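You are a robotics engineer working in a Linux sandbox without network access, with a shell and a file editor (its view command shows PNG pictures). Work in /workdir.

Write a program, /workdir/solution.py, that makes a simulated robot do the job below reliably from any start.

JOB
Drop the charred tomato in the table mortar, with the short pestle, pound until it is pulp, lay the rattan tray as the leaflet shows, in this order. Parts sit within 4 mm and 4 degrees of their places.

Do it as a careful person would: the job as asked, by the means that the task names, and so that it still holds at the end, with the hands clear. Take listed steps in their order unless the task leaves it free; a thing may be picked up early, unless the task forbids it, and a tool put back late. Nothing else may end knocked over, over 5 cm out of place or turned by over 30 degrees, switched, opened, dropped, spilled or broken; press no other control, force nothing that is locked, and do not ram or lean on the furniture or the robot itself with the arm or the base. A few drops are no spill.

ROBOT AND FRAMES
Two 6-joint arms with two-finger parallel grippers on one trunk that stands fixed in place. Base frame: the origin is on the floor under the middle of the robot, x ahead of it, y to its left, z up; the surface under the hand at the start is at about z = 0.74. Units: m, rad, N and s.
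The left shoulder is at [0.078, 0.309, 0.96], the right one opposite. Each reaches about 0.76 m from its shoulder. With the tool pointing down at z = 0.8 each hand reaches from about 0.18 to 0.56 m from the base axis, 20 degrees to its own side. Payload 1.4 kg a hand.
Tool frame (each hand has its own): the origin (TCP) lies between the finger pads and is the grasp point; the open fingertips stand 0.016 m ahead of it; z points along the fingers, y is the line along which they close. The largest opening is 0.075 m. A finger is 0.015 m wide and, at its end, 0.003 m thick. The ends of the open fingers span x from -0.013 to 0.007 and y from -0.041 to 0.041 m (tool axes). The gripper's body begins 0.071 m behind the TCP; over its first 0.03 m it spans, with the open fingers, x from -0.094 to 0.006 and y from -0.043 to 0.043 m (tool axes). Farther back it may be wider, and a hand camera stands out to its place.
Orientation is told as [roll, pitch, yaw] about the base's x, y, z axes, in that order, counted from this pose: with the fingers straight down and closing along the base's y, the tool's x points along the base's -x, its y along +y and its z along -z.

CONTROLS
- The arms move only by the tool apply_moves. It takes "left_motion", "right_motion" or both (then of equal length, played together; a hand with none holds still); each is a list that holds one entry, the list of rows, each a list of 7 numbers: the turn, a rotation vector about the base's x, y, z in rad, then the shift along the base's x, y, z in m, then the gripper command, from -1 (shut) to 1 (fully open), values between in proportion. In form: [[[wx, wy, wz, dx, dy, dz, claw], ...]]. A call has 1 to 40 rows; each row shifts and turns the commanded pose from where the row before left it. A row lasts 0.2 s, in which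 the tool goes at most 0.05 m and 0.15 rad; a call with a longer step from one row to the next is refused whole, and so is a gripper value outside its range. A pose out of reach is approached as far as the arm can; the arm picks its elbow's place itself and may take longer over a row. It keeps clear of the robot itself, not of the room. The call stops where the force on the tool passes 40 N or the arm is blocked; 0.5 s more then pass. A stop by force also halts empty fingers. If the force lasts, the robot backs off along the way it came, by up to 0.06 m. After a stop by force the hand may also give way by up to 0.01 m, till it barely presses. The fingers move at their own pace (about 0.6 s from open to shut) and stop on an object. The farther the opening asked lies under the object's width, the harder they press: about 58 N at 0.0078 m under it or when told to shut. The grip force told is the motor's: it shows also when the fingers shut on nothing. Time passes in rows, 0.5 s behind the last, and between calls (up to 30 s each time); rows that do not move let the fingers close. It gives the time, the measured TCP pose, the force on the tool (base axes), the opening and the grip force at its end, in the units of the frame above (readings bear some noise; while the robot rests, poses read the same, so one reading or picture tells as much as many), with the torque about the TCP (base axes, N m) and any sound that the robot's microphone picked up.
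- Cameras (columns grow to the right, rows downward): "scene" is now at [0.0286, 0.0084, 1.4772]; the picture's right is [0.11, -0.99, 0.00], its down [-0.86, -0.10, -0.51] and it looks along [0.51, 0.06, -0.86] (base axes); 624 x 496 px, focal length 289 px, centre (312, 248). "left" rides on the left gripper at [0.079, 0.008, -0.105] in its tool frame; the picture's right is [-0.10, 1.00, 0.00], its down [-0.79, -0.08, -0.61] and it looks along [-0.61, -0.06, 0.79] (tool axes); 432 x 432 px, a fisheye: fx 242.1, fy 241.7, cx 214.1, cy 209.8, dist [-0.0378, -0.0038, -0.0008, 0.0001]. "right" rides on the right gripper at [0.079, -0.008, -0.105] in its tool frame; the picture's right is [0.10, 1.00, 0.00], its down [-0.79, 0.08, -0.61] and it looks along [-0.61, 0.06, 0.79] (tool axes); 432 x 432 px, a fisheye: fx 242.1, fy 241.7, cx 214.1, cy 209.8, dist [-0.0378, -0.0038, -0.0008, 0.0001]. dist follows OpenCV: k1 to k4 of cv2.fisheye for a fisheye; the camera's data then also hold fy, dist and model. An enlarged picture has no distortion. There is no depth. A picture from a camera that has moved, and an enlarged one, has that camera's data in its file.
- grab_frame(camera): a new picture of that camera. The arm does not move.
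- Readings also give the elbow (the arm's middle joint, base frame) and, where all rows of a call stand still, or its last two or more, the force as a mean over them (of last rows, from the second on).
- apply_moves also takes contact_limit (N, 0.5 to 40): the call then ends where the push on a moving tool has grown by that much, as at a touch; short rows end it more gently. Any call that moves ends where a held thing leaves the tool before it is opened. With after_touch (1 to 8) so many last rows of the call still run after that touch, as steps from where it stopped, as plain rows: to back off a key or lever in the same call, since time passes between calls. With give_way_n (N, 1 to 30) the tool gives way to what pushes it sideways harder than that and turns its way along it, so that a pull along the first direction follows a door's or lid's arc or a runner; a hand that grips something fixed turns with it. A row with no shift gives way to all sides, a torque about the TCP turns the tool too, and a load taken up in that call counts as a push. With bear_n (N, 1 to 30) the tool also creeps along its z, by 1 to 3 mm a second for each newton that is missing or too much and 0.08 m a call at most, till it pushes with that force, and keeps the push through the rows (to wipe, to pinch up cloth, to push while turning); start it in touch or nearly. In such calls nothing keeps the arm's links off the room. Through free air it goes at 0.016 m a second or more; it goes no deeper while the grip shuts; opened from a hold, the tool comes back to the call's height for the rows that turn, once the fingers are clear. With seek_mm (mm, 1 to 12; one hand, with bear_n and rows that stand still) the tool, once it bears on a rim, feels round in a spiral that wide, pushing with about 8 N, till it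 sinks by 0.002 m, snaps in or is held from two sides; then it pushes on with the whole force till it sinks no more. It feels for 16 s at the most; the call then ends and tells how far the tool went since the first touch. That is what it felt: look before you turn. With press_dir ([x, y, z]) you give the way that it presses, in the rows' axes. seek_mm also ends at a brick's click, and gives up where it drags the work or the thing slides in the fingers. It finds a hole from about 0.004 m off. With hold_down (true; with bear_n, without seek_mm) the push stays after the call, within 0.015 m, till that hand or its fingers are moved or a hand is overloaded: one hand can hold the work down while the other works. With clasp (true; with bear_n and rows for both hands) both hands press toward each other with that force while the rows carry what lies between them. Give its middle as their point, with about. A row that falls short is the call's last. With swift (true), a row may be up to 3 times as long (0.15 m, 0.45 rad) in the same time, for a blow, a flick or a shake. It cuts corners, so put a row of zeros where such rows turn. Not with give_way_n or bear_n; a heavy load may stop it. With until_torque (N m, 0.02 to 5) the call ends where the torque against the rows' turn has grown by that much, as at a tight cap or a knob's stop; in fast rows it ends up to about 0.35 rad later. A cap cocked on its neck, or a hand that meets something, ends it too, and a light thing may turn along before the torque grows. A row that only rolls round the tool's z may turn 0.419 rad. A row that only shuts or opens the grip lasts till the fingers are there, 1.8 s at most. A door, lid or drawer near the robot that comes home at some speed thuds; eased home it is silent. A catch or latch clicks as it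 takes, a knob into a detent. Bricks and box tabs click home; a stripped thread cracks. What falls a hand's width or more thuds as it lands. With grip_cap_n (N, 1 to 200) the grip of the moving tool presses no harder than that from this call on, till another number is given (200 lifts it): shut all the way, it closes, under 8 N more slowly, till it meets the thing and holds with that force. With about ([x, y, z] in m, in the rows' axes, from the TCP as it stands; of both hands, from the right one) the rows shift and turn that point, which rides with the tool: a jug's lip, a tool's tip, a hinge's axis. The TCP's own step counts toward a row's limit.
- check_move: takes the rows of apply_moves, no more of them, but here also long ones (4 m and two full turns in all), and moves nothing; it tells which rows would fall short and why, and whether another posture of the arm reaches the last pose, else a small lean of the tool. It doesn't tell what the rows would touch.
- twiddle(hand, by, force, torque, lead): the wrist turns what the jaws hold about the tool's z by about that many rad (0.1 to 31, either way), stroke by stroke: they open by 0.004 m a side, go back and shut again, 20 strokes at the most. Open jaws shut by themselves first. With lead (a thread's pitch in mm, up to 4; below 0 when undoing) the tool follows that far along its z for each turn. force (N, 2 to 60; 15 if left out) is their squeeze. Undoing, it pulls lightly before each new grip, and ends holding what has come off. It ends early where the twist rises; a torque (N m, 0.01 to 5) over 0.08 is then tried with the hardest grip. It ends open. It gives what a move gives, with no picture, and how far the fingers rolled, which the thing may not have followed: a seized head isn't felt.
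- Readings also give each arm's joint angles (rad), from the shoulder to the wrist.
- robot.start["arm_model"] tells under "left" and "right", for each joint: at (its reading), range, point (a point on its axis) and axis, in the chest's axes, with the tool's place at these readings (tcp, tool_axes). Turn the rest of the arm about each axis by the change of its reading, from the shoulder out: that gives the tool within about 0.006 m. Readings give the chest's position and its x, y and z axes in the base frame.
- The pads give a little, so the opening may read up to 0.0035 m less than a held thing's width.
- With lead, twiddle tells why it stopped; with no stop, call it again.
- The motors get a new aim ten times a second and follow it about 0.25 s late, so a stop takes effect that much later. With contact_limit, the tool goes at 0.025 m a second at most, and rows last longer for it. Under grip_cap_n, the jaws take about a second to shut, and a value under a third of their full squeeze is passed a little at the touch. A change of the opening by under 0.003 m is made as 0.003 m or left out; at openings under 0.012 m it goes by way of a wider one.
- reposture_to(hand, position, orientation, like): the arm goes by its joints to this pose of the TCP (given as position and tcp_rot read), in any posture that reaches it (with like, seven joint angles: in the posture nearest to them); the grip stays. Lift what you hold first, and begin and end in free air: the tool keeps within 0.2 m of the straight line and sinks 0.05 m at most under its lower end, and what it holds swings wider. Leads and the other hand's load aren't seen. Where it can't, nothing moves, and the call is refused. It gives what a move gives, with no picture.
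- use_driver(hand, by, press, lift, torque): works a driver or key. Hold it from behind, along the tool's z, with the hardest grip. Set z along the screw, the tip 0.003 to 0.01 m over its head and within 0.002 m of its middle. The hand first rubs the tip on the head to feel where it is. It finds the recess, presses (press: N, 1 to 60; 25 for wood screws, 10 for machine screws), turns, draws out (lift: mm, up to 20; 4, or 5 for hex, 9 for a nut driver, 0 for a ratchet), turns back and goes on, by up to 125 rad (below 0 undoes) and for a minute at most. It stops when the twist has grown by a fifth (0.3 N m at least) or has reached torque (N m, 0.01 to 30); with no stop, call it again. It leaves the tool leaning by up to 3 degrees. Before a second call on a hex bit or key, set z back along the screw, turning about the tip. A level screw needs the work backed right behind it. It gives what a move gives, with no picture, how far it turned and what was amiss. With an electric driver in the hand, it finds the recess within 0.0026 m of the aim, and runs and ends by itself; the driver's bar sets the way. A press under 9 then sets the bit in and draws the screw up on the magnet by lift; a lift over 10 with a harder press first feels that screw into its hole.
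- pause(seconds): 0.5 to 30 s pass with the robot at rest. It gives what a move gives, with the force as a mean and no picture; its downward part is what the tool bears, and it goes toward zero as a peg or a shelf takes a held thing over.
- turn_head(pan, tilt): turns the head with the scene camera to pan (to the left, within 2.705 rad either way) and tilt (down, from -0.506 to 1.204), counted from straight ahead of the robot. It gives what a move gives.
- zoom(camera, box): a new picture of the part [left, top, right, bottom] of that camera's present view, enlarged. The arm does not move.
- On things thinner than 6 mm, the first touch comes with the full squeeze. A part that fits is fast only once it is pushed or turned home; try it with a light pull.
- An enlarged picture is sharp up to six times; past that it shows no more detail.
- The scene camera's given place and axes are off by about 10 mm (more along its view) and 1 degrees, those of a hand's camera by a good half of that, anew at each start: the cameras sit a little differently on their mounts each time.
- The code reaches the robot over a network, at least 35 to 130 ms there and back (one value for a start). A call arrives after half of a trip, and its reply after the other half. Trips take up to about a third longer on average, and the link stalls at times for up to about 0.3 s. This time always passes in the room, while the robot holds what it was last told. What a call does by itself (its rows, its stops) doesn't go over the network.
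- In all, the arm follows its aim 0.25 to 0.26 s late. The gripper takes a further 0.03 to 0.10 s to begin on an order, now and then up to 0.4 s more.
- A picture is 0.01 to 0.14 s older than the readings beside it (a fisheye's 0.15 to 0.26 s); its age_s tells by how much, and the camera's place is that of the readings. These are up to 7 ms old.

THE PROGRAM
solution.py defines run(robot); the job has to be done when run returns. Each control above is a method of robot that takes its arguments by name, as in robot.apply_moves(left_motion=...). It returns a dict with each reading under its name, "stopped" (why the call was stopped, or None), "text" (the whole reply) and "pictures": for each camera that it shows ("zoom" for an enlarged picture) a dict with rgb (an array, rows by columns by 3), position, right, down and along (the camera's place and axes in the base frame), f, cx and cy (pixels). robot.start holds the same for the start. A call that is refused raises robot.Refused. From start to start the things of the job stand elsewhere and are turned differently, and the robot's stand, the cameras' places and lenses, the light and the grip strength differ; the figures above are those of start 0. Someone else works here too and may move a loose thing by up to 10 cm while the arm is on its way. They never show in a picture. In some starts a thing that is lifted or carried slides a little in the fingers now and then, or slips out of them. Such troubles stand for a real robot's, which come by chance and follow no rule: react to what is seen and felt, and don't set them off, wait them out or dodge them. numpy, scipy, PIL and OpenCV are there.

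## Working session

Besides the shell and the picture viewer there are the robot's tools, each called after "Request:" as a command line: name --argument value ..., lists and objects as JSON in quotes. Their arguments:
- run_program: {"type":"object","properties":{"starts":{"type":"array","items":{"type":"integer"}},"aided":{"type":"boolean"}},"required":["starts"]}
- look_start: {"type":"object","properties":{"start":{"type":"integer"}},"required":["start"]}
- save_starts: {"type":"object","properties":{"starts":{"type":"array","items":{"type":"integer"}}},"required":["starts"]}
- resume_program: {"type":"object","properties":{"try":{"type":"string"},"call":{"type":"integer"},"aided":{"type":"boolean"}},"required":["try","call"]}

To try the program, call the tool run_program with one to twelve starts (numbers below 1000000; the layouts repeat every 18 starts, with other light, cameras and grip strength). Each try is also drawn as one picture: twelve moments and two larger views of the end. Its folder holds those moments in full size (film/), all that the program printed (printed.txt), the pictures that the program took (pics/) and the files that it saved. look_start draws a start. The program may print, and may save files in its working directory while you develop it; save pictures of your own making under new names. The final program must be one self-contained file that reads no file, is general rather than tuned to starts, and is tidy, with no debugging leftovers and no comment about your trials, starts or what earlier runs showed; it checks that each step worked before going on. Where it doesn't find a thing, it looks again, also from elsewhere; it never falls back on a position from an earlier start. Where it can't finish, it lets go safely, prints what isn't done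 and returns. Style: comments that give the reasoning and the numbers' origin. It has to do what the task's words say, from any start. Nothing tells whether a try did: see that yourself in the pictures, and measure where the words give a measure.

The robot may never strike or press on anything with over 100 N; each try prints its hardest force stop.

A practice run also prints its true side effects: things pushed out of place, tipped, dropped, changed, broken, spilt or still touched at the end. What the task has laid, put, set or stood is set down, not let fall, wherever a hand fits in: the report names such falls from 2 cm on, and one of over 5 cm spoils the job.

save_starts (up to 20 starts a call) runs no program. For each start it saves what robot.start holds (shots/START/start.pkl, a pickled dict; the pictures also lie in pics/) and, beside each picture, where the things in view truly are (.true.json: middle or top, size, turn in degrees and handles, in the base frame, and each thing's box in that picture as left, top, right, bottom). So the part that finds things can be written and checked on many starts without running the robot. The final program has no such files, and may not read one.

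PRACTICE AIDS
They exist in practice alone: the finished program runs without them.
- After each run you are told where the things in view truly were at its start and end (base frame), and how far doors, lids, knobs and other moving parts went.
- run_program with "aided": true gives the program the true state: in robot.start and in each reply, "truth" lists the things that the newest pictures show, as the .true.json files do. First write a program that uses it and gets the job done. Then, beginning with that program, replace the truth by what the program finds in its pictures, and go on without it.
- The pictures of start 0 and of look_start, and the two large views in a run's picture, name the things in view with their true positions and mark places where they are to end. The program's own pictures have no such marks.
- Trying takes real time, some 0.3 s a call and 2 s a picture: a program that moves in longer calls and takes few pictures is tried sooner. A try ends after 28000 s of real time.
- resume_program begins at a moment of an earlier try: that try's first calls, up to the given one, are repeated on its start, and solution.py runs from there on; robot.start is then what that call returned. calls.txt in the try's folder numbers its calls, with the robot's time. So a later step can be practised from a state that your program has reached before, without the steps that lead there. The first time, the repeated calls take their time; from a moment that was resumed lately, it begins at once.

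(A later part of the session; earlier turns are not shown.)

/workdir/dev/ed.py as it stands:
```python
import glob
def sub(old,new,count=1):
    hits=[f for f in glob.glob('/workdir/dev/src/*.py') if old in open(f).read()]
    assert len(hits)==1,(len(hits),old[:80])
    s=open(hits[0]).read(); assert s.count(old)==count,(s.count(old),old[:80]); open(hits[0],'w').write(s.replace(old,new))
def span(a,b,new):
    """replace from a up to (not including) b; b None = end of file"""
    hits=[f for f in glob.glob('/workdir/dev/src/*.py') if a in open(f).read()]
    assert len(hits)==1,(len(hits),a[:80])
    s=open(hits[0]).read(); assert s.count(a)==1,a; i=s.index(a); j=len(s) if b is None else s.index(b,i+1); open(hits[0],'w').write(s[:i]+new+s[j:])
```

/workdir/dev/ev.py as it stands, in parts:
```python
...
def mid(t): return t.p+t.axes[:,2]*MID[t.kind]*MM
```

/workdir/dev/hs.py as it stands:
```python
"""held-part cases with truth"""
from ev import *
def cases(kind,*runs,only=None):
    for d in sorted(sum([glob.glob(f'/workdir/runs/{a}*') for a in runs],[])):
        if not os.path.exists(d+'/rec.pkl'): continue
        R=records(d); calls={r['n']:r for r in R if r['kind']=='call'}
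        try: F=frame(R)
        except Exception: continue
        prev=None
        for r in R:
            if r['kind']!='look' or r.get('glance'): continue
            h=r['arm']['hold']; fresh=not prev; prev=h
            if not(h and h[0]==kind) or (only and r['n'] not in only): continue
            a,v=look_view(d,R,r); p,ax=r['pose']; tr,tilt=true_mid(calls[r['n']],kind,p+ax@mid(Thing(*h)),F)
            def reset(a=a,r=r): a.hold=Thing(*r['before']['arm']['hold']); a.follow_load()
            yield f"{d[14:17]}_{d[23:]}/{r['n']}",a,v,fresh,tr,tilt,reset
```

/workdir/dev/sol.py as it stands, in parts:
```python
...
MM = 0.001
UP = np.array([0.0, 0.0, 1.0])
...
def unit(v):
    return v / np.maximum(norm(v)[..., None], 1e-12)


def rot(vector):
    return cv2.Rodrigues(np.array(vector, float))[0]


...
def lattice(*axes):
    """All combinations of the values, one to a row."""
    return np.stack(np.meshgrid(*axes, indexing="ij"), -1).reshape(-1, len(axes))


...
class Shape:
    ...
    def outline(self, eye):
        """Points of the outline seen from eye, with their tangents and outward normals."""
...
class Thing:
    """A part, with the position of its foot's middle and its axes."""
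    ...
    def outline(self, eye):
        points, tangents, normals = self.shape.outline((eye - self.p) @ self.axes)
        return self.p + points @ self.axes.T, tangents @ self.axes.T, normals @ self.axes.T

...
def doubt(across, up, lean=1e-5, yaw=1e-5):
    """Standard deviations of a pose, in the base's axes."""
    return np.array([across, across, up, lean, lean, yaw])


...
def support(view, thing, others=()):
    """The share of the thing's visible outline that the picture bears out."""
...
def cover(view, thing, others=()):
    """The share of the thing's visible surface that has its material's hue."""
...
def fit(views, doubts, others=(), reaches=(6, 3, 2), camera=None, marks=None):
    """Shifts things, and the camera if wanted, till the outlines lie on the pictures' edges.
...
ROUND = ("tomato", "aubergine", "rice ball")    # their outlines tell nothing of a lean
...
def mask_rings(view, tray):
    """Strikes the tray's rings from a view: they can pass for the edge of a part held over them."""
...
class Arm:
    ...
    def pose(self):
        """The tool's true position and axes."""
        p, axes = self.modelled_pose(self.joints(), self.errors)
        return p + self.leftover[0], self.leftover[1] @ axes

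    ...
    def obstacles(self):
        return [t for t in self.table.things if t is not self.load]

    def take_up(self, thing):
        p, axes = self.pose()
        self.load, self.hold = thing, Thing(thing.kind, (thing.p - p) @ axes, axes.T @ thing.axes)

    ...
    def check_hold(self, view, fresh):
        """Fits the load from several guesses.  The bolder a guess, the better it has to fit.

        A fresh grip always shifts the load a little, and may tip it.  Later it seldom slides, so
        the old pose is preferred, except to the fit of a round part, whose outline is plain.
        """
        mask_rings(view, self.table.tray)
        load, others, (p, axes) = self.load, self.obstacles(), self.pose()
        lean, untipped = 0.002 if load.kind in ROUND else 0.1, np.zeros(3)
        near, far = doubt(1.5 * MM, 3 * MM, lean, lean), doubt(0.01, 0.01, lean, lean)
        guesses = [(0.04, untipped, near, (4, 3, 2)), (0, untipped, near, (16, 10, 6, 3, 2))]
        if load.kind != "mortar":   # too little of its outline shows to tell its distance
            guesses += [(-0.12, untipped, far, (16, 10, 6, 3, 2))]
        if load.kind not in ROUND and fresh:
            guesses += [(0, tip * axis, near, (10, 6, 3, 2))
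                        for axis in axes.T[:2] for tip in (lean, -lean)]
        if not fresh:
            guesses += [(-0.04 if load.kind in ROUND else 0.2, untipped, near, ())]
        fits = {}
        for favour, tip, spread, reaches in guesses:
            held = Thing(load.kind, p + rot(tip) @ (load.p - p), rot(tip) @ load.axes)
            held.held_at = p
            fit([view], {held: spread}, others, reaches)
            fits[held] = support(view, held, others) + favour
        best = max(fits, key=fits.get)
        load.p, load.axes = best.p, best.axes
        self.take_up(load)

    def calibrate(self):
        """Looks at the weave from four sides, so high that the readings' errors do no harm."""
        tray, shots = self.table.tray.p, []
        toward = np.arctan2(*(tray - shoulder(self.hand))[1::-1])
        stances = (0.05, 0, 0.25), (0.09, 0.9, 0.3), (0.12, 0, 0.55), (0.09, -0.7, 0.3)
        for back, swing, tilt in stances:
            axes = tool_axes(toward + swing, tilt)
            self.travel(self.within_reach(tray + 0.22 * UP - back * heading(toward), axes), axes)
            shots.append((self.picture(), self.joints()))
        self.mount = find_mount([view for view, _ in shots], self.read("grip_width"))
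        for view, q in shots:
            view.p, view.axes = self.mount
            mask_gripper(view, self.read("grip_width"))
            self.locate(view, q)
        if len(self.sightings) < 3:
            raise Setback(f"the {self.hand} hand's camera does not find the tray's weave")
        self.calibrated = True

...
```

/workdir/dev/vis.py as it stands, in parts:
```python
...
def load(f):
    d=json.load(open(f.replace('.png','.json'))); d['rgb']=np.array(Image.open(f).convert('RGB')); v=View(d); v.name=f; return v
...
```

View /tmp/a.png

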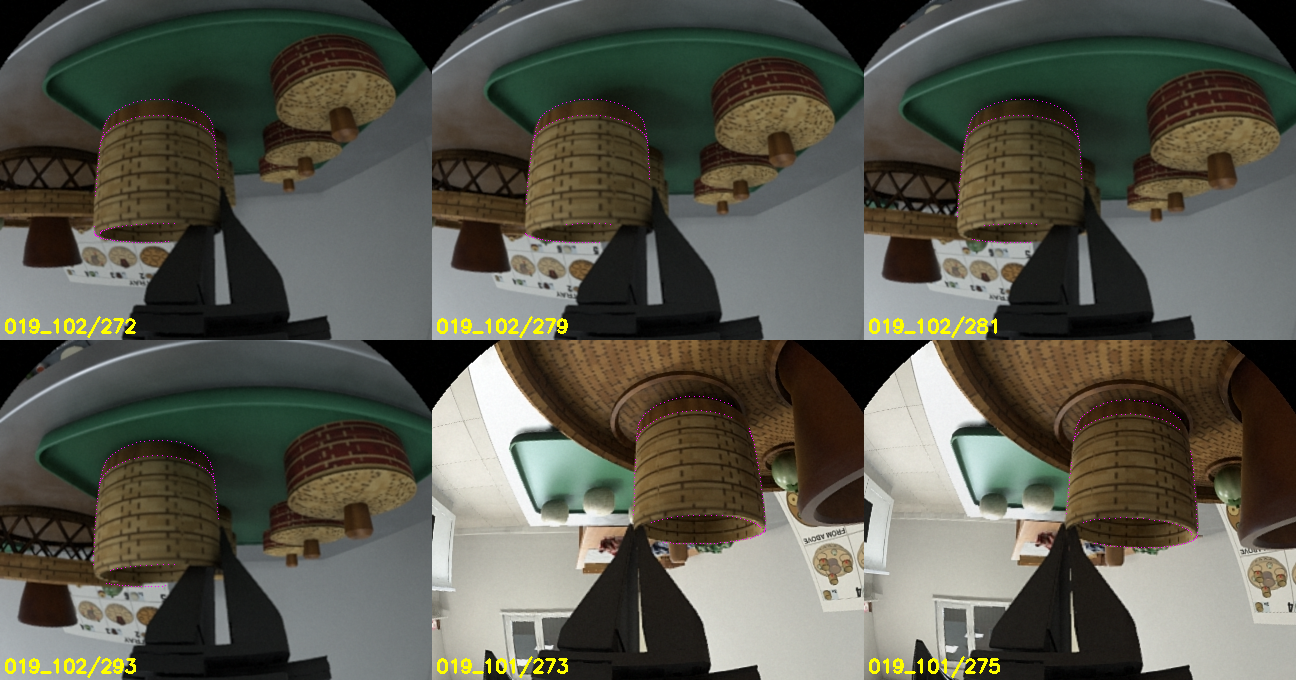

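```bash
cd /workdir/dev; cat > /tmp/e.py <<'EOF'
import sys; sys.path.insert(0,"/workdir/dev")
from ed import *
span('''        mask_rings(view, self.table.tray)
        load, others''','''    def calibrate(self):''','''        mask_rings(view, self.table.tray)
        load, others, (p, axes) = self.load, self.obstacles(), self.pose()
        lean, tips = (0.002, [0]) if load.kind in ROUND else (0.1, [0, 0.1, -0.1])
        hinges = np.array([axes[:, 1], unit(np.cross(axes[:, 1], UP))])
        fits = []

        def guess(favour, reaches, across=1.5 * MM, sunk=0.0, tip=(0, 0)):
            tipped = rot(tip @ hinges)
            held = Thing(load.kind, p + tipped @ (load.p - p) - sunk * UP, tipped @ load.axes)
            held.held_at = p
            fit([view], {held: doubt(across, max(across, 3 * MM), lean, lean)}, others, reaches)
            fits.append((support(view, held, others), favour, held))

        guess(0.04, (4, 3, 2))
        guess(0, (16, 10, 6, 3, 2))
        if fresh:
            for tip in lattice(tips, tips)[1:]:
                guess(0, (10, 6, 3, 2), tip=tip)
        else:
            guess(-0.04 if load.kind in ROUND else 0.2, ())
        if load.kind != "mortar":   # too little of its outline shows to tell its distance
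            guess(-0.12, (16, 10, 6, 3, 2), across=0.01)
        # A basket's bands can bear out 0.6 to 0.8 of a wrong outline.  So long as none fits
        # better, the load may have slid, as far as to the fingertips.
        for sunk, *tip in lattice(np.arange(0, 0.025, 0.006), np.unique(np.add.outer(tips, tips)), tips):
            if max(share for share, _, _ in fits) < 0.82:
                guess(0, (10, 6, 3, 2), 4 * MM, sunk, tip)
        best = max(fits, key=lambda option: option[0] + option[1])[2]
        load.p, load.axes = best.p, best.axes
        self.take_up(load)
        self.fits = fits

''')
EOF
python /tmp/e.py; cat > t21.py <<'EOF'
from hs import *
out=[]
for kind in sys.argv[2].split(','):
  for name,a,v,fresh,tr,tilt,reset in cases(kind,*sys.argv[3:]):
    old=(tr-mid(a.load))*1e3,np.degrees(a.load.lean); reset(); t0=time.time(); a.check_hold(v,fresh)
    out.append(dict(name=name,kind=kind,fresh=fresh,tilt=tilt,old=old,t=time.time()-t0,fits=[(s,f,(tr-mid(h))*1e3,np.degrees(h.lean),cover(v,h,a.obstacles())) for s,f,h in a.fits]))
pickle.dump(out,open(f'/tmp/h{sys.argv[1]}.pkl','wb'))
EOF
export OMP_NUM_THREADS=1 OPENBLAS_NUM_THREADS=1; (python t21.py A basket 012 014 015 016 019 &  sleep 3; python t21.py B mortar,lid,pestle 014 015_start39 016 019; wait)
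```

```text
Still running in the background as job /tmp/bash_jobs.1000/518b8e6bc1a4 (pid 8338).
```

```bash
cd /workdir/dev; cat /tmp/bash_jobs.1000/518b8e6bc1a4/rc; tail -n 20 /tmp/bash_jobs.1000/518b8e6bc1a4/stdout; tail -n 5 /tmp/bash_jobs.1000/518b8e6bc1a4/stderr; ls -la /tmp/hA.pkl /tmp/hB.pkl; wc -l src/*; cat t21.py
```

```text
-rw-r--r-- 1 agent agent 407032 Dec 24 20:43 /tmp/hA.pkl
   25 src/00_head.py
  128 src/10_kin.py
  209 src/20_shapes.py
   88 src/30_view.py
  238 src/40_fit.py
  219 src/50_table.py
  107 src/60_gripper.py
  377 src/70_arm.py
  288 src/80_handling.py
  277 src/90_job.py
 1956 total
from hs import *
out=[]
for kind in sys.argv[2].split(','):
  for name,a,v,fresh,tr,tilt,reset in cases(kind,*sys.argv[3:]):
    old=(tr-mid(a.load))*1e3,np.degrees(a.load.lean); reset(); t0=time.time(); a.check_hold(v,fresh)
    out.append(dict(name=name,kind=kind,fresh=fresh,tilt=tilt,old=old,t=time.time()-t0,fits=[(s,f,(tr-mid(h))*1e3,np.degrees(h.lean),cover(v,h,a.obstacles())) for s,f,h in a.fits]))
pickle.dump(out,open(f'/tmp/h{sys.argv[1]}.pkl','wb'))cat: /tmp/bash_jobs.1000/518b8e6bc1a4/rc: No such file or directory
ls: cannot access '/tmp/hB.pkl': No such file or directory
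```

```bash
cd /workdir/dev; cat src/00_head.py src/10_kin.py src/20_shapes.py
```

```text
"""Pound the tomato in the mortar, then lay the rattan tray as the leaflet shows.

Every part is a solid of revolution of known size, so it is found by fitting its outline to
a picture.  The scene camera stands still and defines the frame in which the parts are kept.
The arms' readings are off by more than the 4 mm asked for, so each hand camera is located
against the tray's weave and the parts' outlines.  That calibrates the arm, and it guides the
last millimetres of every pick and every placing.  After each step the scene camera checks
the table again, and the next step is chosen from what it shows.

Lengths are in metres and angles in radians unless a table says millimetres.
"""
from contextlib import suppress

import cv2
import numpy as np
from scipy.optimize import least_squares

MM = 0.001
UP = np.array([0.0, 0.0, 1.0])


class Setback(Exception):
    """A step went wrong in a way that another look and another attempt may mend."""


# ---------------------------------------------------------------------------------------------
# Rotations and the arms' kinematics.  These work on stacks of poses as well as on single ones.
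# ---------------------------------------------------------------------------------------------

def norm(v):
    return np.linalg.norm(v, axis=-1)


def unit(v):
    return v / np.maximum(norm(v)[..., None], 1e-12)


def rot(vector):
    return cv2.Rodrigues(np.array(vector, float))[0]


def rotvec(matrix):
    return cv2.Rodrigues(np.array(matrix, float))[0][:, 0]


def turn(axis, angle):
    """Rotation about the axis 'x', 'y' or 'z'."""
    k = "xyz".index(axis)
    i, j = (k + 1) % 3, (k + 2) % 3
    m = np.zeros(np.shape(angle) + (3, 3))
    m[..., k, k] = 1
    m[..., i, i] = m[..., j, j] = np.cos(angle)
    m[..., j, i] = np.sin(angle)
    m[..., i, j] = -np.sin(angle)
    return m


def apply(matrix, vector):
    return (matrix @ np.asarray(vector, float)[..., None])[..., 0]


def heading(angle):
    return apply(turn("z", angle), [1, 0, 0])


def lattice(*axes):
    """All combinations of the values, one to a row."""
    return np.stack(np.meshgrid(*axes, indexing="ij"), -1).reshape(-1, len(axes))


# Links and joint ranges are those of the robot's arm_model.  The joints are counted here as
# yaw, shoulder, elbow, wrist pitch, wrist roll and spin.
SIDE = {"left": 1.0, "right": -1.0}
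DOWN = np.diag([-1.0, 1.0, -1.0])
AXES = "zyyyxz"
LINKS = np.array([[0, 0, 0], [0.02, 0, 0], [0, 0, 0.264], [0.245, 0, 0.06], [0, 0, -0.074],
                  [0, 0, 0]])
WRIST, CAMERA = np.array([[-0.044, 0, -0.1663], [0.088, 0, -0.117]])  # in the tool frame
UPPER_ARM, FOREARM = norm(LINKS[2]), norm(LINKS[3])
STRAIGHT_ELBOW = -np.arctan2(LINKS[3, 0], LINKS[3, 2])
# The elbow is kept 0.37 rad from straight, where the tool stops following its readings, and
# the wrist pitch 0.15 rad from its upper stop.
JOINT_MIN = np.array([-2.58, -1.536, STRAIGHT_ELBOW + 0.37, -3.107, -1.536, -2.059])
JOINT_MAX = np.array([2.58, 2.059, 1.483, -0.185, 1.536, 2.059])


def shoulder(hand):
    return np.array([0.06, 0.3 * SIDE[hand], 0.96])


def tool_axes(azimuth, tilt, roll=0.0):
    """The tool leaning by tilt, fingertips toward azimuth; with no roll the jaws close level."""
    return turn("z", azimuth) @ turn("x", roll) @ turn("y", -tilt) @ DOWN


def forward(hand, q):
    """The tool's position and axes, and the joints' positions."""
    p, axes, points = shoulder(hand) + 0 * q[..., :3], np.eye(3), []
    for j, name in enumerate(AXES):
        p = p + apply(axes, LINKS[j])
        axes = axes @ turn(name, q[..., j])
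        points.append(p)
    axes = axes @ DOWN
    return p - apply(axes, WRIST), axes, np.stack(points, -2)


def inverse(hand, p, axes):
    """Joint angles with the elbow up.  Out of reach the elbow comes out straight."""
    w = p + apply(axes, WRIST) - shoulder(hand)
    yaw = np.arctan2(w[..., 1], w[..., 0])
    m = turn("z", -yaw) @ axes @ DOWN
    roll = -np.arcsin(np.clip(m[..., 1, 2], -1, 1))
    pitch = np.arctan2(m[..., 0, 2], m[..., 2, 2])
    spin = np.arctan2(m[..., 1, 0], m[..., 1, 1])
    out = norm(w[..., :2]) - LINKS[1, 0] - LINKS[4, 2] * np.sin(pitch)
    up = w[..., 2] - LINKS[4, 2] * np.cos(pitch)
    span = np.hypot(out, up)

    def corner(a, b, opposite):
        return np.arccos(np.clip((a * a + b * b - opposite ** 2) / (2 * a * b), -1, 1))

    lift = np.arctan2(out, up) - corner(UPPER_ARM, span, FOREARM)
    elbow = STRAIGHT_ELBOW + np.pi - corner(UPPER_ARM, FOREARM, span)
    return np.stack([yaw, lift, elbow, pitch - lift - elbow, roll, spin], -1)


def joint_room(q):
    """How far a posture is from a joint's limit, or from one that the robot refuses.

    By check_move it refuses those that bring the hand camera to the plate under the shoulders
    or to the shoulder's column.  A millimetre from there counts as 0.005 rad.
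    """
    p, axes = forward("left", q)[:2]
    camera = p + apply(axes, CAMERA) - shoulder("left")
    plate = np.maximum(camera[..., 0] - 0.12, camera[..., 2] + 0.075)
    body = np.minimum(plate, norm(camera[..., :2]) - 0.085)
    return np.minimum(np.minimum(q - JOINT_MIN, JOINT_MAX - q).min(-1), 5 * body)


def gravity_torque(hand, q):
    """Torque on the three pitch joints.  Rough link masses do: the give per N m is fitted."""
    p, axes, joints = forward(hand, q)
    centres = [(joints[..., j, :] + joints[..., j + 1, :]) / 2 for j in (1, 2, 3)]
    centres.append(p + apply(axes, [-0.04, 0, -0.1]))
    weights = 9.8 * np.array([1.3, 0.9, 0.8, 0.7])
    outward = heading(q[..., 0])
    torque = np.zeros_like(q)
    for j in (1, 2, 3):
        for centre, weight in zip(centres[j - 1:], weights[j - 1:]):
            torque[..., j] += weight * ((centre - joints[..., j, :]) * outward).sum(-1)
    return torque


# ---------------------------------------------------------------------------------------------
# The parts
# ---------------------------------------------------------------------------------------------

class Shape:
    """A solid of revolution.

    profile: (radius, height) in mm, from the foot's middle outward, up and back to the axis.
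    creases: corners of the profile that show as a line even where they are no silhouette.
    faint: corners that do not show, since the same material lies behind them.
    """
    CELL, FIELD = 0.5 * MM, 0.09    # grain of the distance table, and its reach round the solid

    def __init__(self, profile, creases=(), faint=(), step=2.5 * MM):
        self.profile = v = np.array(profile, float) * MM
        self.radius, self.height = v.max(0)
        self.step = step
        self.sides = d = np.diff(v, axis=0)
        self.normals = unit(np.column_stack([d[:, 1], -d[:, 0]]))
        self.convex = np.r_[False, d[:-1, 0] * d[1:, 1] > d[:-1, 1] * d[1:, 0]]
        self.convex[list(faint)] = False
        self.creased = np.isin(np.arange(len(d)), creases)
        # An outline is made of arcs of the corners' circles and of lines along the sides.
        self.arcs = np.array([(i, a) for i in range(1, len(d)) for a in np.linspace(
            0, 2 * np.pi, max(8, int(2 * np.pi * v[i, 0] / step)), endpoint=False)])
        counts = np.maximum(1, norm(d) / step).astype(int)
        self.lines = np.array([(i, (k + 0.5) / n) for i, n in enumerate(counts)
                               for k in range(n) if self.normals[i, 0] > 1e-6])
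        size = (np.array([self.height + 2 * self.FIELD, self.radius + self.FIELD]) / self.CELL)
        solid = np.zeros(size.astype(int), np.uint8)
        cv2.fillPoly(solid, [np.round((v + [0, self.FIELD]) / self.CELL).astype(np.int32)], 1)
        self.table = self.CELL * (cv2.distanceTransform(1 - solid, cv2.DIST_L2, 5)
                                  - cv2.distanceTransform(solid, cv2.DIST_L2, 5))

    def outline(self, eye):
        """Points of the outline seen from eye, with their tangents and outward normals."""
        v, d, n = self.profile, self.sides, self.normals
        away = norm(eye[:2])
        i, angle = self.arcs[:, 0].astype(int), self.arcs[:, 1]
        below, above = (n[j, 0] * (away * np.cos(angle) - v[i, 0])
                        + n[j, 1] * (eye[2] - v[i, 1]) > 0 for j in (i - 1, i))
        shown = ((below != above) & self.convex[i]) | (below & above & self.creased[i])
        i, angle = i[shown], angle[shown]
        j, along = self.lines[:, 0].astype(int), self.lines[:, 1:]
        grazing = (v[j, 0] - n[j, 1] * (eye[2] - v[j, 1]) / n[j, 0]) / max(away, 1e-6)
        shown = np.tile(np.flatnonzero(abs(grazing) < 1), 2)
        j, along = j[shown], along[shown]
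        sides = np.arccos(grazing[shown]) * np.repeat([1, -1], len(shown) // 2)
        spun = turn("z", np.r_[angle, sides] + np.arctan2(eye[1], eye[0]))
        points = np.insert(np.vstack([v[i], v[j] + along * d[j]]), 1, 0, axis=1)
        normals = np.insert(np.vstack([n[i - 1] + n[i], n[j]]), 1, 0, axis=1)
        tangents = np.vstack([np.tile([0, 1, 0], (len(i), 1)), np.insert(d[j], 1, 0, axis=1)])
        return apply(spun, points), apply(spun, unit(tangents)), apply(spun, normals)

    def hit(self, eye, rays):
        """How far each ray goes till it meets one of the profile's cones; inf if it misses."""
        start = self.profile[:-1]
        rise = np.where(abs(self.sides[:, 1]) < 1e-5, 1e-5, self.sides[:, 1])
        slope = self.sides[:, 0] / rise
        radius, growth = start[:, 0] + slope * (eye[2] - start[:, 1]), rays[:, 2:] * slope
        a = (rays[:, :2] ** 2).sum(1)[:, None] - growth ** 2 + 1e-15
        b = (rays[:, :2] @ eye[:2])[:, None] - radius * growth
        square = b * b - a * (eye[:2] @ eye[:2] - radius ** 2)
        way = (np.sqrt(np.maximum(square, 0)) * [[[-1]], [[1]]] - b) / a
        along = (eye[2] + way * rays[:, 2:] - start[:, 1]) / rise
        met = (square > 0) & (along >= 0) & (along <= 1) & (way > 0)
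        return np.where(met, way, np.inf).min((0, 2))

    def distance(self, points):
        rows = ((points[..., 2] + self.FIELD) / self.CELL + 0.5).astype(int)
        columns = (np.hypot(points[..., 0], points[..., 1]) / self.CELL + 0.5).astype(int)
        return self.table[rows.clip(0, len(self.table) - 1),
                          columns.clip(0, self.table.shape[1] - 1)]

    def skin(self, count):
        """Points spread evenly over the surface, along a golden-angle spiral."""
        v = self.profile
        area = np.r_[0, np.cumsum(norm(self.sides) * (v[:-1, 0] + v[1:, 0]))]
        at = (np.arange(count) + 0.5) / count * area[-1]
        radius, height = (np.interp(at, area, v[:, k])[:, None] for k in (0, 1))
        return radius * heading(2.4 * np.arange(count)) + height * UP


def bun(radius, height, squareness):
    """The profile of a superellipsoid."""
    t = np.linspace(-np.pi / 2, np.pi / 2, 15)
    wide, high = abs(np.cos(t)) ** (2 / squareness), abs(np.sin(t)) ** (2 / squareness)
    return np.column_stack([radius * wide, height / 2 * (1 + np.sign(t) * high)])


def hoop(inner, outer, height):
    return [(0, 0), (outer, 0), (outer, height), (inner, height), (inner, 0.1), (0, 0.1)]


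# Profiles as measured from the parts' outlines in enlarged pictures.
SHAPES = {
    "tray": Shape([(0, 0), (80, 0), (80, 60), (167.6, 61), (167.7, 83.3), (164.3, 86),
                   (161.3, 86), (160, 68.5), (0, 68.5)], faint=(6,), step=6 * MM),
    "mortar": Shape([(0, 0), (36.9, 0), (36.5, 10), (34, 14), (53.5, 75), (55.2, 77),
                     (55.2, 83), (48.5, 83), (31, 26.4), (20, 19), (0, 17)]),
    "pestle": Shape([(0, 0), (12, 3), (16.2, 12), (16.2, 30), (12.7, 71), (11, 135),
                     (8.3, 140), (0, 140)]),
    "cup": Shape([(0, 0), (26, 0), (25, 40.5), (20.3, 40.5), (20.3, 0.1), (0, 0.1)]),
    "basket": Shape([(0, 0), (37.2, 0), (38, 12), (37.5, 68), (34.4, 68), (34.6, 13),
                     (0, 13)], creases=(2, 5)),
    "lid": Shape([(0, 28), (40, 28), (40, 0), (42.7, 0), (42.7, 28.2), (42.9, 31), (7.9, 32.2),
                  (9.4, 48), (6.3, 52), (0, 52)], creases=(4, 6)),
    "rice ball": Shape(bun(26.9, 45, 3)),
    "aubergine": Shape(bun(18.9, 33.8, 2.25)),
    "tomato": Shape(bun(22.3, 32, 2.2)),
    "mortar ring": Shape(hoop(40, 45, 8)),
    "basket ring": Shape(hoop(41, 46, 6.5)),
    "aubergine ring": Shape(hoop(22, 26, 6.5)),
}
# Lowest and highest (log red/green, log green/blue) of each material, the camera's cast taken
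# off: what most of its pixels have, widened a little for colour thrown on it by its neighbours.
HUES = {
    "tray": ((0.18, 0.3), (0.42, 0.62)),
    "mortar": ((0.2, 0.0), (1.0, 0.55)),
    "pestle": ((0.22, 0.28), (0.42, 0.56)),
    "cup": ((0.03, 0.28), (0.28, 0.56)),
    "basket": ((0.08, 0.28), (0.27, 0.62)),
    "lid": ((0.08, 0.03), (0.7, 0.56)),
    "rice ball": ((-0.12, -0.02), (0.13, 0.24)),
    "aubergine": ((-0.38, 0.14), (-0.02, 0.75)),
    "tomato": ((0.62, 0.05), (1.6, 0.65)),
    "mat": ((-0.75, 0.13), (-0.34, 0.38)),
}
TABLE = 0.740           # as the task gives it; the scene camera's height is fitted to this
MAT_FLOOR = 5 * MM      # the green serving trays' floor over the table
TRAY_FLOOR = 68.5 * MM  # the rattan tray's floor over its foot
# What goes into or onto what, and the height of its foot over that vessel's foot.
SEATS = {"tomato": ("mortar", 18 * MM), "pestle": ("cup", 0.0), "mortar": ("tray", TRAY_FLOOR),
         "aubergine": ("tray", TRAY_FLOOR), "basket": ("tray", TRAY_FLOOR),
         "rice ball": ("basket", 12 * MM), "lid": ("basket", 41.5 * MM)}
# The middles of the cane rings on the tray's floor, as measured in its picture.
RINGS = {"mortar": np.zeros((1, 3)), "basket": 0.113 * heading(np.radians([0, 120, 240])),
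         "aubergine": 0.118 * heading(np.radians([60, 180, 300]))}


class Thing:
    """A part, with the position of its foot's middle and its axes."""

    def __init__(self, kind, p, axes=np.eye(3)):
        self.kind, self.shape = kind, SHAPES[kind]
        self.p, self.axes = np.array(p, float), axes
        self.held_at = None

    @property
    def middle(self):
        return self.p + self.axes[:, 2] * self.shape.height / 2

    @property
    def hinge(self):
        """The point about which it is likeliest to turn: between the fingers if it is held."""
        return self.middle if self.held_at is None else self.held_at

    @property
    def size(self):
        """The radius of a ball round the middle that holds it all."""
        return np.hypot(self.shape.radius, self.shape.height / 2)

    @property
    def lean(self):
        return np.arccos(np.clip(self.axes[2, 2], -1, 1))

    def copy(self):
        return Thing(self.kind, self.p, self.axes)

    def solids(self):
        """The thing itself, and for the tray its rings as well."""
        rings = RINGS if self.kind == "tray" else {}
        return [self] + [Thing(f"{kind} ring", self.p + self.axes @ (middle + TRAY_FLOOR * UP))
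                         for kind in rings for middle in rings[kind]]

    def outline(self, eye):
        points, tangents, normals = self.shape.outline((eye - self.p) @ self.axes)
        return self.p + points @ self.axes.T, tangents @ self.axes.T, normals @ self.axes.T

    def hit(self, eye, rays):
        way = np.full(len(rays), np.inf)
        to_middle = self.middle - eye
        near = to_middle @ to_middle - (rays @ to_middle) ** 2 < self.size ** 2
        if near.any():
            way[near] = self.shape.hit((eye - self.p) @ self.axes, rays[near] @ self.axes)
        return way

    def distance(self, points):
        return self.shape.distance((points - self.p) @ self.axes)


class Place:
    """Where a part's foot belongs: at an offset from the vessel that takes it, or from the base."""

    def __init__(self, vessel, offset):
        self.vessel, self.offset = vessel, offset

    @property
    def p(self):
        if self.vessel is None:
            return self.offset
        return self.vessel.p + self.vessel.axes @ self.offset


def first_hit(things, eye, rays):
    return np.min([np.full(len(rays), np.inf)]
                  + [solid.hit(eye, rays) for t in things for solid in t.solids()], axis=0)
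```

```bash
cd /workdir/dev; cat src/70_arm.py
```

```text
# ---------------------------------------------------------------------------------------------
# An arm: where its tool truly is, and how to get it somewhere
# ---------------------------------------------------------------------------------------------

# What lies between the readings and the true pose: the joints' zeros (6), their give per N m
# (6), shift and tilt of the shoulder (6), shift and turn of the tool (6).  Usual value and spread.
USUAL_ERRORS = np.r_[np.zeros(6), 0, 0.0007, 0.001, 0.003, 0, 0, np.zeros(12)]
ERROR_SPREAD = np.r_[[0.04] * 6, [0.001] * 6, [0.015] * 3, [0.012] * 3, [0.002] * 3, [0.007] * 3]
PLAY = doubt(0.8 * MM, 0.8 * MM, 0.003, 0.003)  # backlash, which no fixed model explains
NO_LEFTOVER = np.zeros(3), np.eye(3)
SAG = 0.012     # at long reach, friction may leave the tool this much lower than elsewhere


class Arm:
    def __init__(self, robot, table, hand):
        self.robot, self.table, self.hand = robot, table, hand
        self.reading = robot.start
        self.aim = p, axes = self.read_pose()
        self.opening = FULL_OPENING
        picture = robot.start["pictures"][hand]
        self.cast = colour_cast(picture["rgb"])
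        view = View(picture, self.cast)
        self.mount = (view.p - p) @ axes, axes.T @ view.axes
        self.forget()
        self.load = self.hold = None    # the thing held, and its pose in the tool frame
        self.origin = None              # the place it was taken from, and the tool's axes there
        self.free_trail = np.zeros(6)   # of the joints, when they last bore no weight to speak of
        self.lifted = None              # the hand picture from when the load had just been lifted
        self.regrips = 5                # how often a load that has slid may yet be taken anew
        self.tried = []                 # poses in which a pick went wrong

    # --- where the tool is ---

    def forget(self):
        self.errors, self.sightings, self.calibrated = USUAL_ERRORS, [], False
        self.leftover = NO_LEFTOVER     # of the last sighting, beyond the model

    def read(self, name):
        return np.array(self.reading[f"{self.hand}_{name}"])

    def read_pose(self):
        roll, pitch, yaw = self.read("tcp_rot")
        return self.read("position"), turn("z", yaw) @ turn("y", pitch) @ turn("x", roll) @ DOWN

    def joints(self):
        return inverse(self.hand, *self.read_pose())

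    def trail(self):
        return inverse(self.hand, *self.aim) - self.joints()

    def modelled_pose(self, q, errors):
        zeros, give, stand, tool = errors.reshape(4, 6)
        p, axes = forward(self.hand, q + zeros + give * gravity_torque(self.hand, q))[:2]
        p = p + apply(axes, tool[:3]) - shoulder(self.hand)
        return (shoulder(self.hand) + stand[:3] + apply(rot(stand[3:]), p),
                rot(stand[3:]) @ axes @ rot(tool[3:]))

    def pose(self):
        """The tool's true position and axes."""
        p, axes = self.modelled_pose(self.joints(), self.errors)
        return p + self.leftover[0], self.leftover[1] @ axes

    def solve(self, p, axes):
        """The joint readings at which the tool truly has this pose."""
        zeros, give, stand, tool = self.errors.reshape(4, 6)
        axes = rot(-stand[3:]) @ self.leftover[1].T @ axes @ rot(-tool[3:])
        p = apply(rot(-stand[3:]), p - self.leftover[0] - stand[:3] - shoulder(self.hand))
        q = inverse(self.hand, p + shoulder(self.hand) - apply(axes, tool[:3]), axes) - zeros
        return q - give * gravity_torque(self.hand, q)

    def obstacles(self):
        return [t for t in self.table.things if t is not self.load]

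    def take_up(self, thing):
        p, axes = self.pose()
        self.load, self.hold = thing, Thing(thing.kind, (thing.p - p) @ axes, axes.T @ thing.axes)

    def holds_load(self):
        return (self.load is not None
                and self.read("grip_width") > 0.3 * GRASPS[self.load.kind].width)

    def follow_load(self):
        if self.load is not None:
            p, axes = self.pose()
            self.load.p, self.load.axes = p + axes @ self.hold.p, axes @ self.hold.axes

    # --- looking ---

    def picture(self):
        """A hand picture, posed in the tool frame."""
        view = View(self.robot.grab_frame(camera=self.hand)["pictures"][self.hand], self.cast)
        view.p, view.axes = self.mount
        return view

    def locate(self, view, q):
        """Finds the tool's true pose in its picture, taken at these joint readings."""
        def tool_pose():
            seen = view.axes @ self.mount[1].T
            return view.p - seen @ self.mount[0], seen

        p, axes = self.modelled_pose(q, self.errors)
        p, axes = p + self.leftover[0], self.leftover[1] @ axes
        view.p, view.axes = p + axes @ self.mount[0], axes @ self.mount[1]
        if not self.calibrated:
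            marks = self.table.weave.marks(view, self.table.things, 0.05)
            if marks is None:
                return
            fit([view], {}, (), (20, 6, 3), (p, doubt(0.05, 0.05, 0.25, 0.25)), marks)
        marks = self.table.weave.marks(view, self.table.things, 6 * MM)
        nearby = {t.copy(): KNOWN for t in self.obstacles()
                  if t.kind != "tomato" and norm(t.middle - view.p) < 0.35 + t.size}
        hiding = [t for t in self.table.things if t is self.load or t.kind == "tomato"]
        spread = fit([view], nearby, hiding, (10, 5, 3, 2), (tool_pose()[0], 1.5 * PLAY), marks)
        p, axes = tool_pose()
        # The mortar's weight bends the arm in a way that the model leaves out.
        if self.load is None or self.load.kind != "mortar":
            weight = np.linalg.inv(np.linalg.cholesky(spread + np.diag(PLAY ** 2)))
            self.sightings.append((q, p, axes, weight))
            self.refit()
        modelled = self.modelled_pose(q, self.errors)
        self.leftover = p - modelled[0], axes @ modelled[1].T
        self.follow_load()

    def refit(self):
        q, seen_p, seen_axes, weights = map(np.array, zip(*self.sightings))

        def misfit(errors):
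            p, axes = self.modelled_pose(q, errors)
            twist = np.cross(axes, seen_axes, axis=1).sum(2) / 2
            off = apply(weights, np.hstack([seen_p - p, twist])).ravel()
            return np.r_[off / (1 + (off / 3) ** 2) ** 0.25, (errors - USUAL_ERRORS) / ERROR_SPREAD]

        self.errors = least_squares(misfit, self.errors, x_scale=ERROR_SPREAD, ftol=1e-4).x

    def glance(self):
        """Takes a hand picture, and from it the pose of the tool."""
        view = self.picture()
        mask_gripper(view, self.read("grip_width"))
        self.locate(view, self.joints())
        return view

    def look(self, fresh=False):
        """The same, and how the load lies in the fingers."""
        view = self.glance()
        if self.load is not None:
            self.check_hold(view, fresh)
        return view

    def check_hold(self, view, fresh):
        """Fits the load from several guesses.  The bolder a guess, the better it has to fit.

        A fresh grip always shifts the load a little, and may tip it.  Later it seldom slides, so
        the old pose is preferred, except to the fit of a round part, whose outline is plain.
        """
        mask_rings(view, self.table.tray)
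        load, others, (p, axes) = self.load, self.obstacles(), self.pose()
        lean, tips = (0.002, [0]) if load.kind in ROUND else (0.1, [0, 0.1, -0.1])
        hinges = np.array([axes[:, 1], unit(np.cross(axes[:, 1], UP))])
        fits = []

        def guess(favour, reaches, across=1.5 * MM, sunk=0.0, tip=(0, 0)):
            tipped = rot(tip @ hinges)
            held = Thing(load.kind, p + tipped @ (load.p - p) - sunk * UP, tipped @ load.axes)
            held.held_at = p
            fit([view], {held: doubt(across, max(across, 3 * MM), lean, lean)}, others, reaches)
            fits.append((support(view, held, others), favour, held))

        guess(0.04, (4, 3, 2))
        guess(0, (16, 10, 6, 3, 2))
        if fresh:
            for tip in lattice(tips, tips)[1:]:
                guess(0, (10, 6, 3, 2), tip=tip)
        else:
            guess(-0.04 if load.kind in ROUND else 0.2, ())
        if load.kind != "mortar":   # too little of its outline shows to tell its distance
            guess(-0.12, (16, 10, 6, 3, 2), across=0.01)
        # A basket's bands can bear out 0.6 to 0.8 of a wrong outline.  So long as none fits
        # better, the load may have slid, as far as to the fingertips.
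        for sunk, *tip in lattice(np.arange(0, 0.025, 0.006), np.unique(np.add.outer(tips, tips)), tips):
            if max(share for share, _, _ in fits) < 0.82:
                guess(0, (10, 6, 3, 2), 4 * MM, sunk, tip)
        best = max(fits, key=lambda option: option[0] + option[1])[2]
        load.p, load.axes = best.p, best.axes
        self.take_up(load)
        self.fits = fits

    def calibrate(self):
        """Looks at the weave from four sides, so high that the readings' errors do no harm."""
        tray, shots = self.table.tray.p, []
        toward = np.arctan2(*(tray - shoulder(self.hand))[1::-1])
        stances = (0.05, 0, 0.25), (0.09, 0.9, 0.3), (0.12, 0, 0.55), (0.09, -0.7, 0.3)
        for back, swing, tilt in stances:
            axes = tool_axes(toward + swing, tilt)
            self.travel(self.within_reach(tray + 0.22 * UP - back * heading(toward), axes), axes)
            shots.append((self.picture(), self.joints()))
        self.mount = find_mount([view for view, _ in shots], self.read("grip_width"))
        for view, q in shots:
            view.p, view.axes = self.mount
            mask_gripper(view, self.read("grip_width"))
            self.locate(view, q)
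        if len(self.sightings) < 3:
            raise Setback(f"the {self.hand} hand's camera does not find the tray's weave")
        self.calibrated = True

    # --- moving ---

    def play(self, rows, **options):
        """Runs rows of (turn, shift) at the present opening.  Rows that are too long are split."""
        claw, limit = float(2 * self.opening / FULL_OPENING - 1), 3 if options.get("swift") else 1
        parts = [int(max(norm(row[:3]) / 0.148, norm(row[3:]) / 0.049) / limit) + 1 for row in rows]
        rows = [[*map(float, row / n), claw] for row, n in zip(rows, parts) for _ in range(n)]
        for first in range(0, len(rows), 40):
            motion = rows[first:first + 40]
            self.reading = self.robot.apply_moves(**{f"{self.hand}_motion": [motion]}, **options)
            for row in motion:
                self.aim = self.aim[0] + row[3:6], rot(row[:3]) @ self.aim[1]
            self.follow_load()
            # After a stop or a shortfall the robot counts on from where the tool has got to.
            if self.reading["stopped"] or "out of reach" in self.reading["text"]:
                self.aim = self.read_pose()
                raise Setback(self.reading["stopped"] or f"the {self.hand} arm fell short")
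        if self.load is not None and not self.holds_load():
            raise Setback(f"the {self.load.kind} is not between the fingers")

    def follow(self, path, rest=1, **options):
        """Aims the joints along a path."""
        rows, (p, axes) = [], self.aim
        for next_p, next_axes in zip(*forward(self.hand, path)[:2]):
            rows.append(np.r_[rotvec(next_axes @ axes.T), next_p - p])
            p, axes = next_p, next_axes
        self.play(rows + [np.zeros(6)] * rest, **options)

    def nudge(self, shift, twist=np.zeros(3), **options):
        self.play([np.r_[twist, shift], np.zeros(6)], **options)

    def grip(self, opening, rows=3, **options):
        self.opening = opening
        self.play([np.zeros(6)] * rows, **options)

    def within_reach(self, p, axes):
        """The positions, each drawn toward the shoulder as far as the joints need."""
        inward = unit((shoulder(self.hand) - p) * [1, 1, 0])
        options = p + np.multiply.outer(np.arange(0, 0.2, 0.002), inward)
        q = self.solve(options, axes)
        reached = (q[..., 2] > JOINT_MIN[2]) & (q[..., 3] < JOINT_MAX[3])
        return p + 0.002 * reached.argmax(0)[..., None] * inward

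    def route(self, start, goal):
        """A joint path up, across and down that leaves good room, and the room all along it."""
        centres, radii, _ = gripper_spheres(max(self.opening, self.read("grip_width")))
        wanted = 3 * SAG
        if self.load is not None:
            skin = self.hold.p + self.hold.shape.skin(200) @ self.hold.axes.T
            centres, radii = np.vstack([centres, skin]), np.r_[radii, np.zeros(len(skin))]
            wanted += SAG * (self.load.kind == "mortar")
        best, least = None, np.inf
        for bow, height in lattice((0, 0.08, -0.08, 0.16, -0.16),
                                   np.arange(min(start[0][2], goal[0][2], 1.05), 1.06, 0.015)):
            cost = 10 * height + 5 * abs(bow)
            if cost > least:
                continue
            raised = [(np.r_[p[:2], max(p[2], height)], axes) for p, axes in (start, goal)]
            legs = leg(start, raised[0]), leg(*raised, bow), leg(raised[1], goal)
            p, axes = (np.concatenate(part) for part in zip(*legs))
            # Behind the tray stands the leaflet, so no detour leads out that way.
            if p[:, 0].max() > max(start[0][0], goal[0][0], self.table.tray.p[0]) + 0.01:
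                continue
            p = self.within_reach(p, axes)
            path = self.solve(p, axes)
            room = (gaps(carried_along(centres, p, axes), self.obstacles()) - radii).min(1)
            cost += np.maximum(0, 1 - room[1:] / wanted) ** 2 @ norm(np.diff(p, axis=0)) / 0.005
            if cost < least and all(r.min() > min(0, r[0]) - give for r, give in
                                    ((joint_room(path), 0.02), (room, MM))):
                best, least = (path, room), cost
        if best is None:
            raise Setback(f"the {self.hand} arm has no clear way")
        return best

    def travel(self, p, axes):
        """Goes to a pose in free air; slowly where room is scarce, since it cuts corners."""
        if self.load is None or self.load.kind != "mortar":
            self.leftover = NO_LEFTOVER
        path, room = self.route(self.pose(), (p, axes))
        self.follow(paced(self.hand, path, np.clip(0.7 * room[1:], 0.012, 0.04)), rest=2)

    def glide(self, p, axes, pace=0.015):
        """A straight move, aimed beyond the goal by as much as the joints now trail their aim."""
        self.follow(paced(self.hand, self.solve(*leg(self.pose(), (p, axes))), pace) + self.trail())

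    def settle(self, p, axes, across, up, point=np.zeros(3)):
        """Nudges the aim till a point of the tool frame is where this pose would have it.

        Every nudge scatters by 0.7 mm sideways and up to 3 mm in height.  So a small error is
        only partly made good, lest the arm hunt, and the tolerances widen by and by.  Tells
        how many nudges it took.
        """
        for count in range(12):
            now_p, now_axes = self.pose()
            off, twist = p + axes @ point - now_p - now_axes @ point, rotvec(axes @ now_axes.T)
            if max(norm(off[:2]) / across, abs(off[2]) / up, norm(twist) / 0.025) < 1 + count / 10:
                break
            off -= off.clip(-3 * MM, 3 * MM) * [0.15, 0.15, 0.4]
            self.nudge(off - np.cross(0.7 * twist, now_axes @ point), 0.7 * twist)
        return count

    def lower(self, goal):
        """Lowers the load's foot to goal, keeping it in line.  Tells how far above that it stops.

        The arm pushes with about 0.5 N for each millimetre that it lags, so it gives up at 6 N.
        Within 3 mm of the goal any clear lag means that the load has landed, and to push on would
        only make it skid.
        """
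        lags = []
        while (off := goal - self.load.p)[2] < -0.8 * MM and sum(lags) < 12 * MM:
            step, before = min(6 * MM, 1.5 * MM - off[2]), self.load.p[2]
            self.nudge(np.r_[0.7 * off[:2], -step])
            lags.append(step - (before - self.load.p[2]))
            if len(lags) == 1 and self.load.kind != "mortar":
                self.free_trail = self.trail()
            if lags[-1] > step / 2 and (self.load.p - goal)[2] < 3 * MM:
                break
        return (self.load.p - goal)[2]

    def relax(self):
        """Eases the arm's strain to a slight push down, or it would spring when it lets go."""
        p, axes = forward(self.hand, self.joints() + self.free_trail)[:2]
        row = np.r_[rotvec(axes @ self.aim[1].T), p - 2 * MM * UP - self.aim[0]]
        if norm(row[3:]) > 5 * MM:
            self.play([row / 3] * 3 + [np.zeros(6)])

    def rest_pose(self):
        """Beside the shoulder, where it hides nothing of the table; a load stays upright."""
        azimuth = 0.4 * SIDE[self.hand]
        axes = tool_axes(azimuth, 0.25) if self.load is None else swung(self.pose()[1], azimuth)
        return np.array([0.25, 0.46 * SIDE[self.hand], 1.03 if self.load is None else 0.98]), axes

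    def park(self):
        if norm(self.pose()[0] - self.rest_pose()[0]) > 0.04:
            self.travel(*self.rest_pose())


def azimuth_of(axes):
    return np.arctan2(-axes[0, 1], axes[1, 1])


def swung(axes, azimuth):
    """The tool's axes turned about the vertical to this azimuth."""
    return turn("z", azimuth - azimuth_of(axes)) @ axes


def leg(start, goal, bow=0.0):
    """Poses about a centimetre apart from start to goal, on a line that bulges sideways by bow.

    The turn about the vertical goes by the front, as the wrist must, even if that is longer.
    """
    shift, swing = goal[0] - start[0], azimuth_of(goal[1]) - azimuth_of(start[1])
    rest = rotvec(turn("z", -swing) @ goal[1] @ start[1].T)
    count = 2 + int(max(norm(shift) / 0.012, np.hypot(swing, norm(rest)) / 0.06))
    shares = np.linspace(0, 1, count)
    bulge = np.outer(np.sin(np.pi * shares), bow * unit(np.cross(UP, shift)))
    return (start[0] + np.outer(shares, shift) + bulge,
            np.array([turn("z", s * swing) @ rot(s * rest) @ start[1] for s in shares]))


def paced(hand, path, pace):
    """A joint path cut into rows, eased at both ends, in which the tool goes at most pace.

    A nearly straight elbow lags far behind the other joints unless it is moved slowly.
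    """
    steps, bend = abs(np.diff(path, axis=0)), np.maximum(path[1:, 2] - STRAIGHT_ELBOW, 0.2)
    rows = np.max([norm(np.diff(forward(hand, path)[0], axis=0)) / pace, steps.max(1) / 0.12,
                   steps[:, 2] / (0.15 * bend)], axis=0)
    clock = np.r_[0, np.cumsum(rows + 1e-9)]
    ticks = np.cumsum(np.r_[0.4, np.ones(int(clock[-1] + 0.2)), 0.4])
    return np.column_stack([np.interp(ticks / ticks[-1], clock / clock[-1], q) for q in path.T])
```

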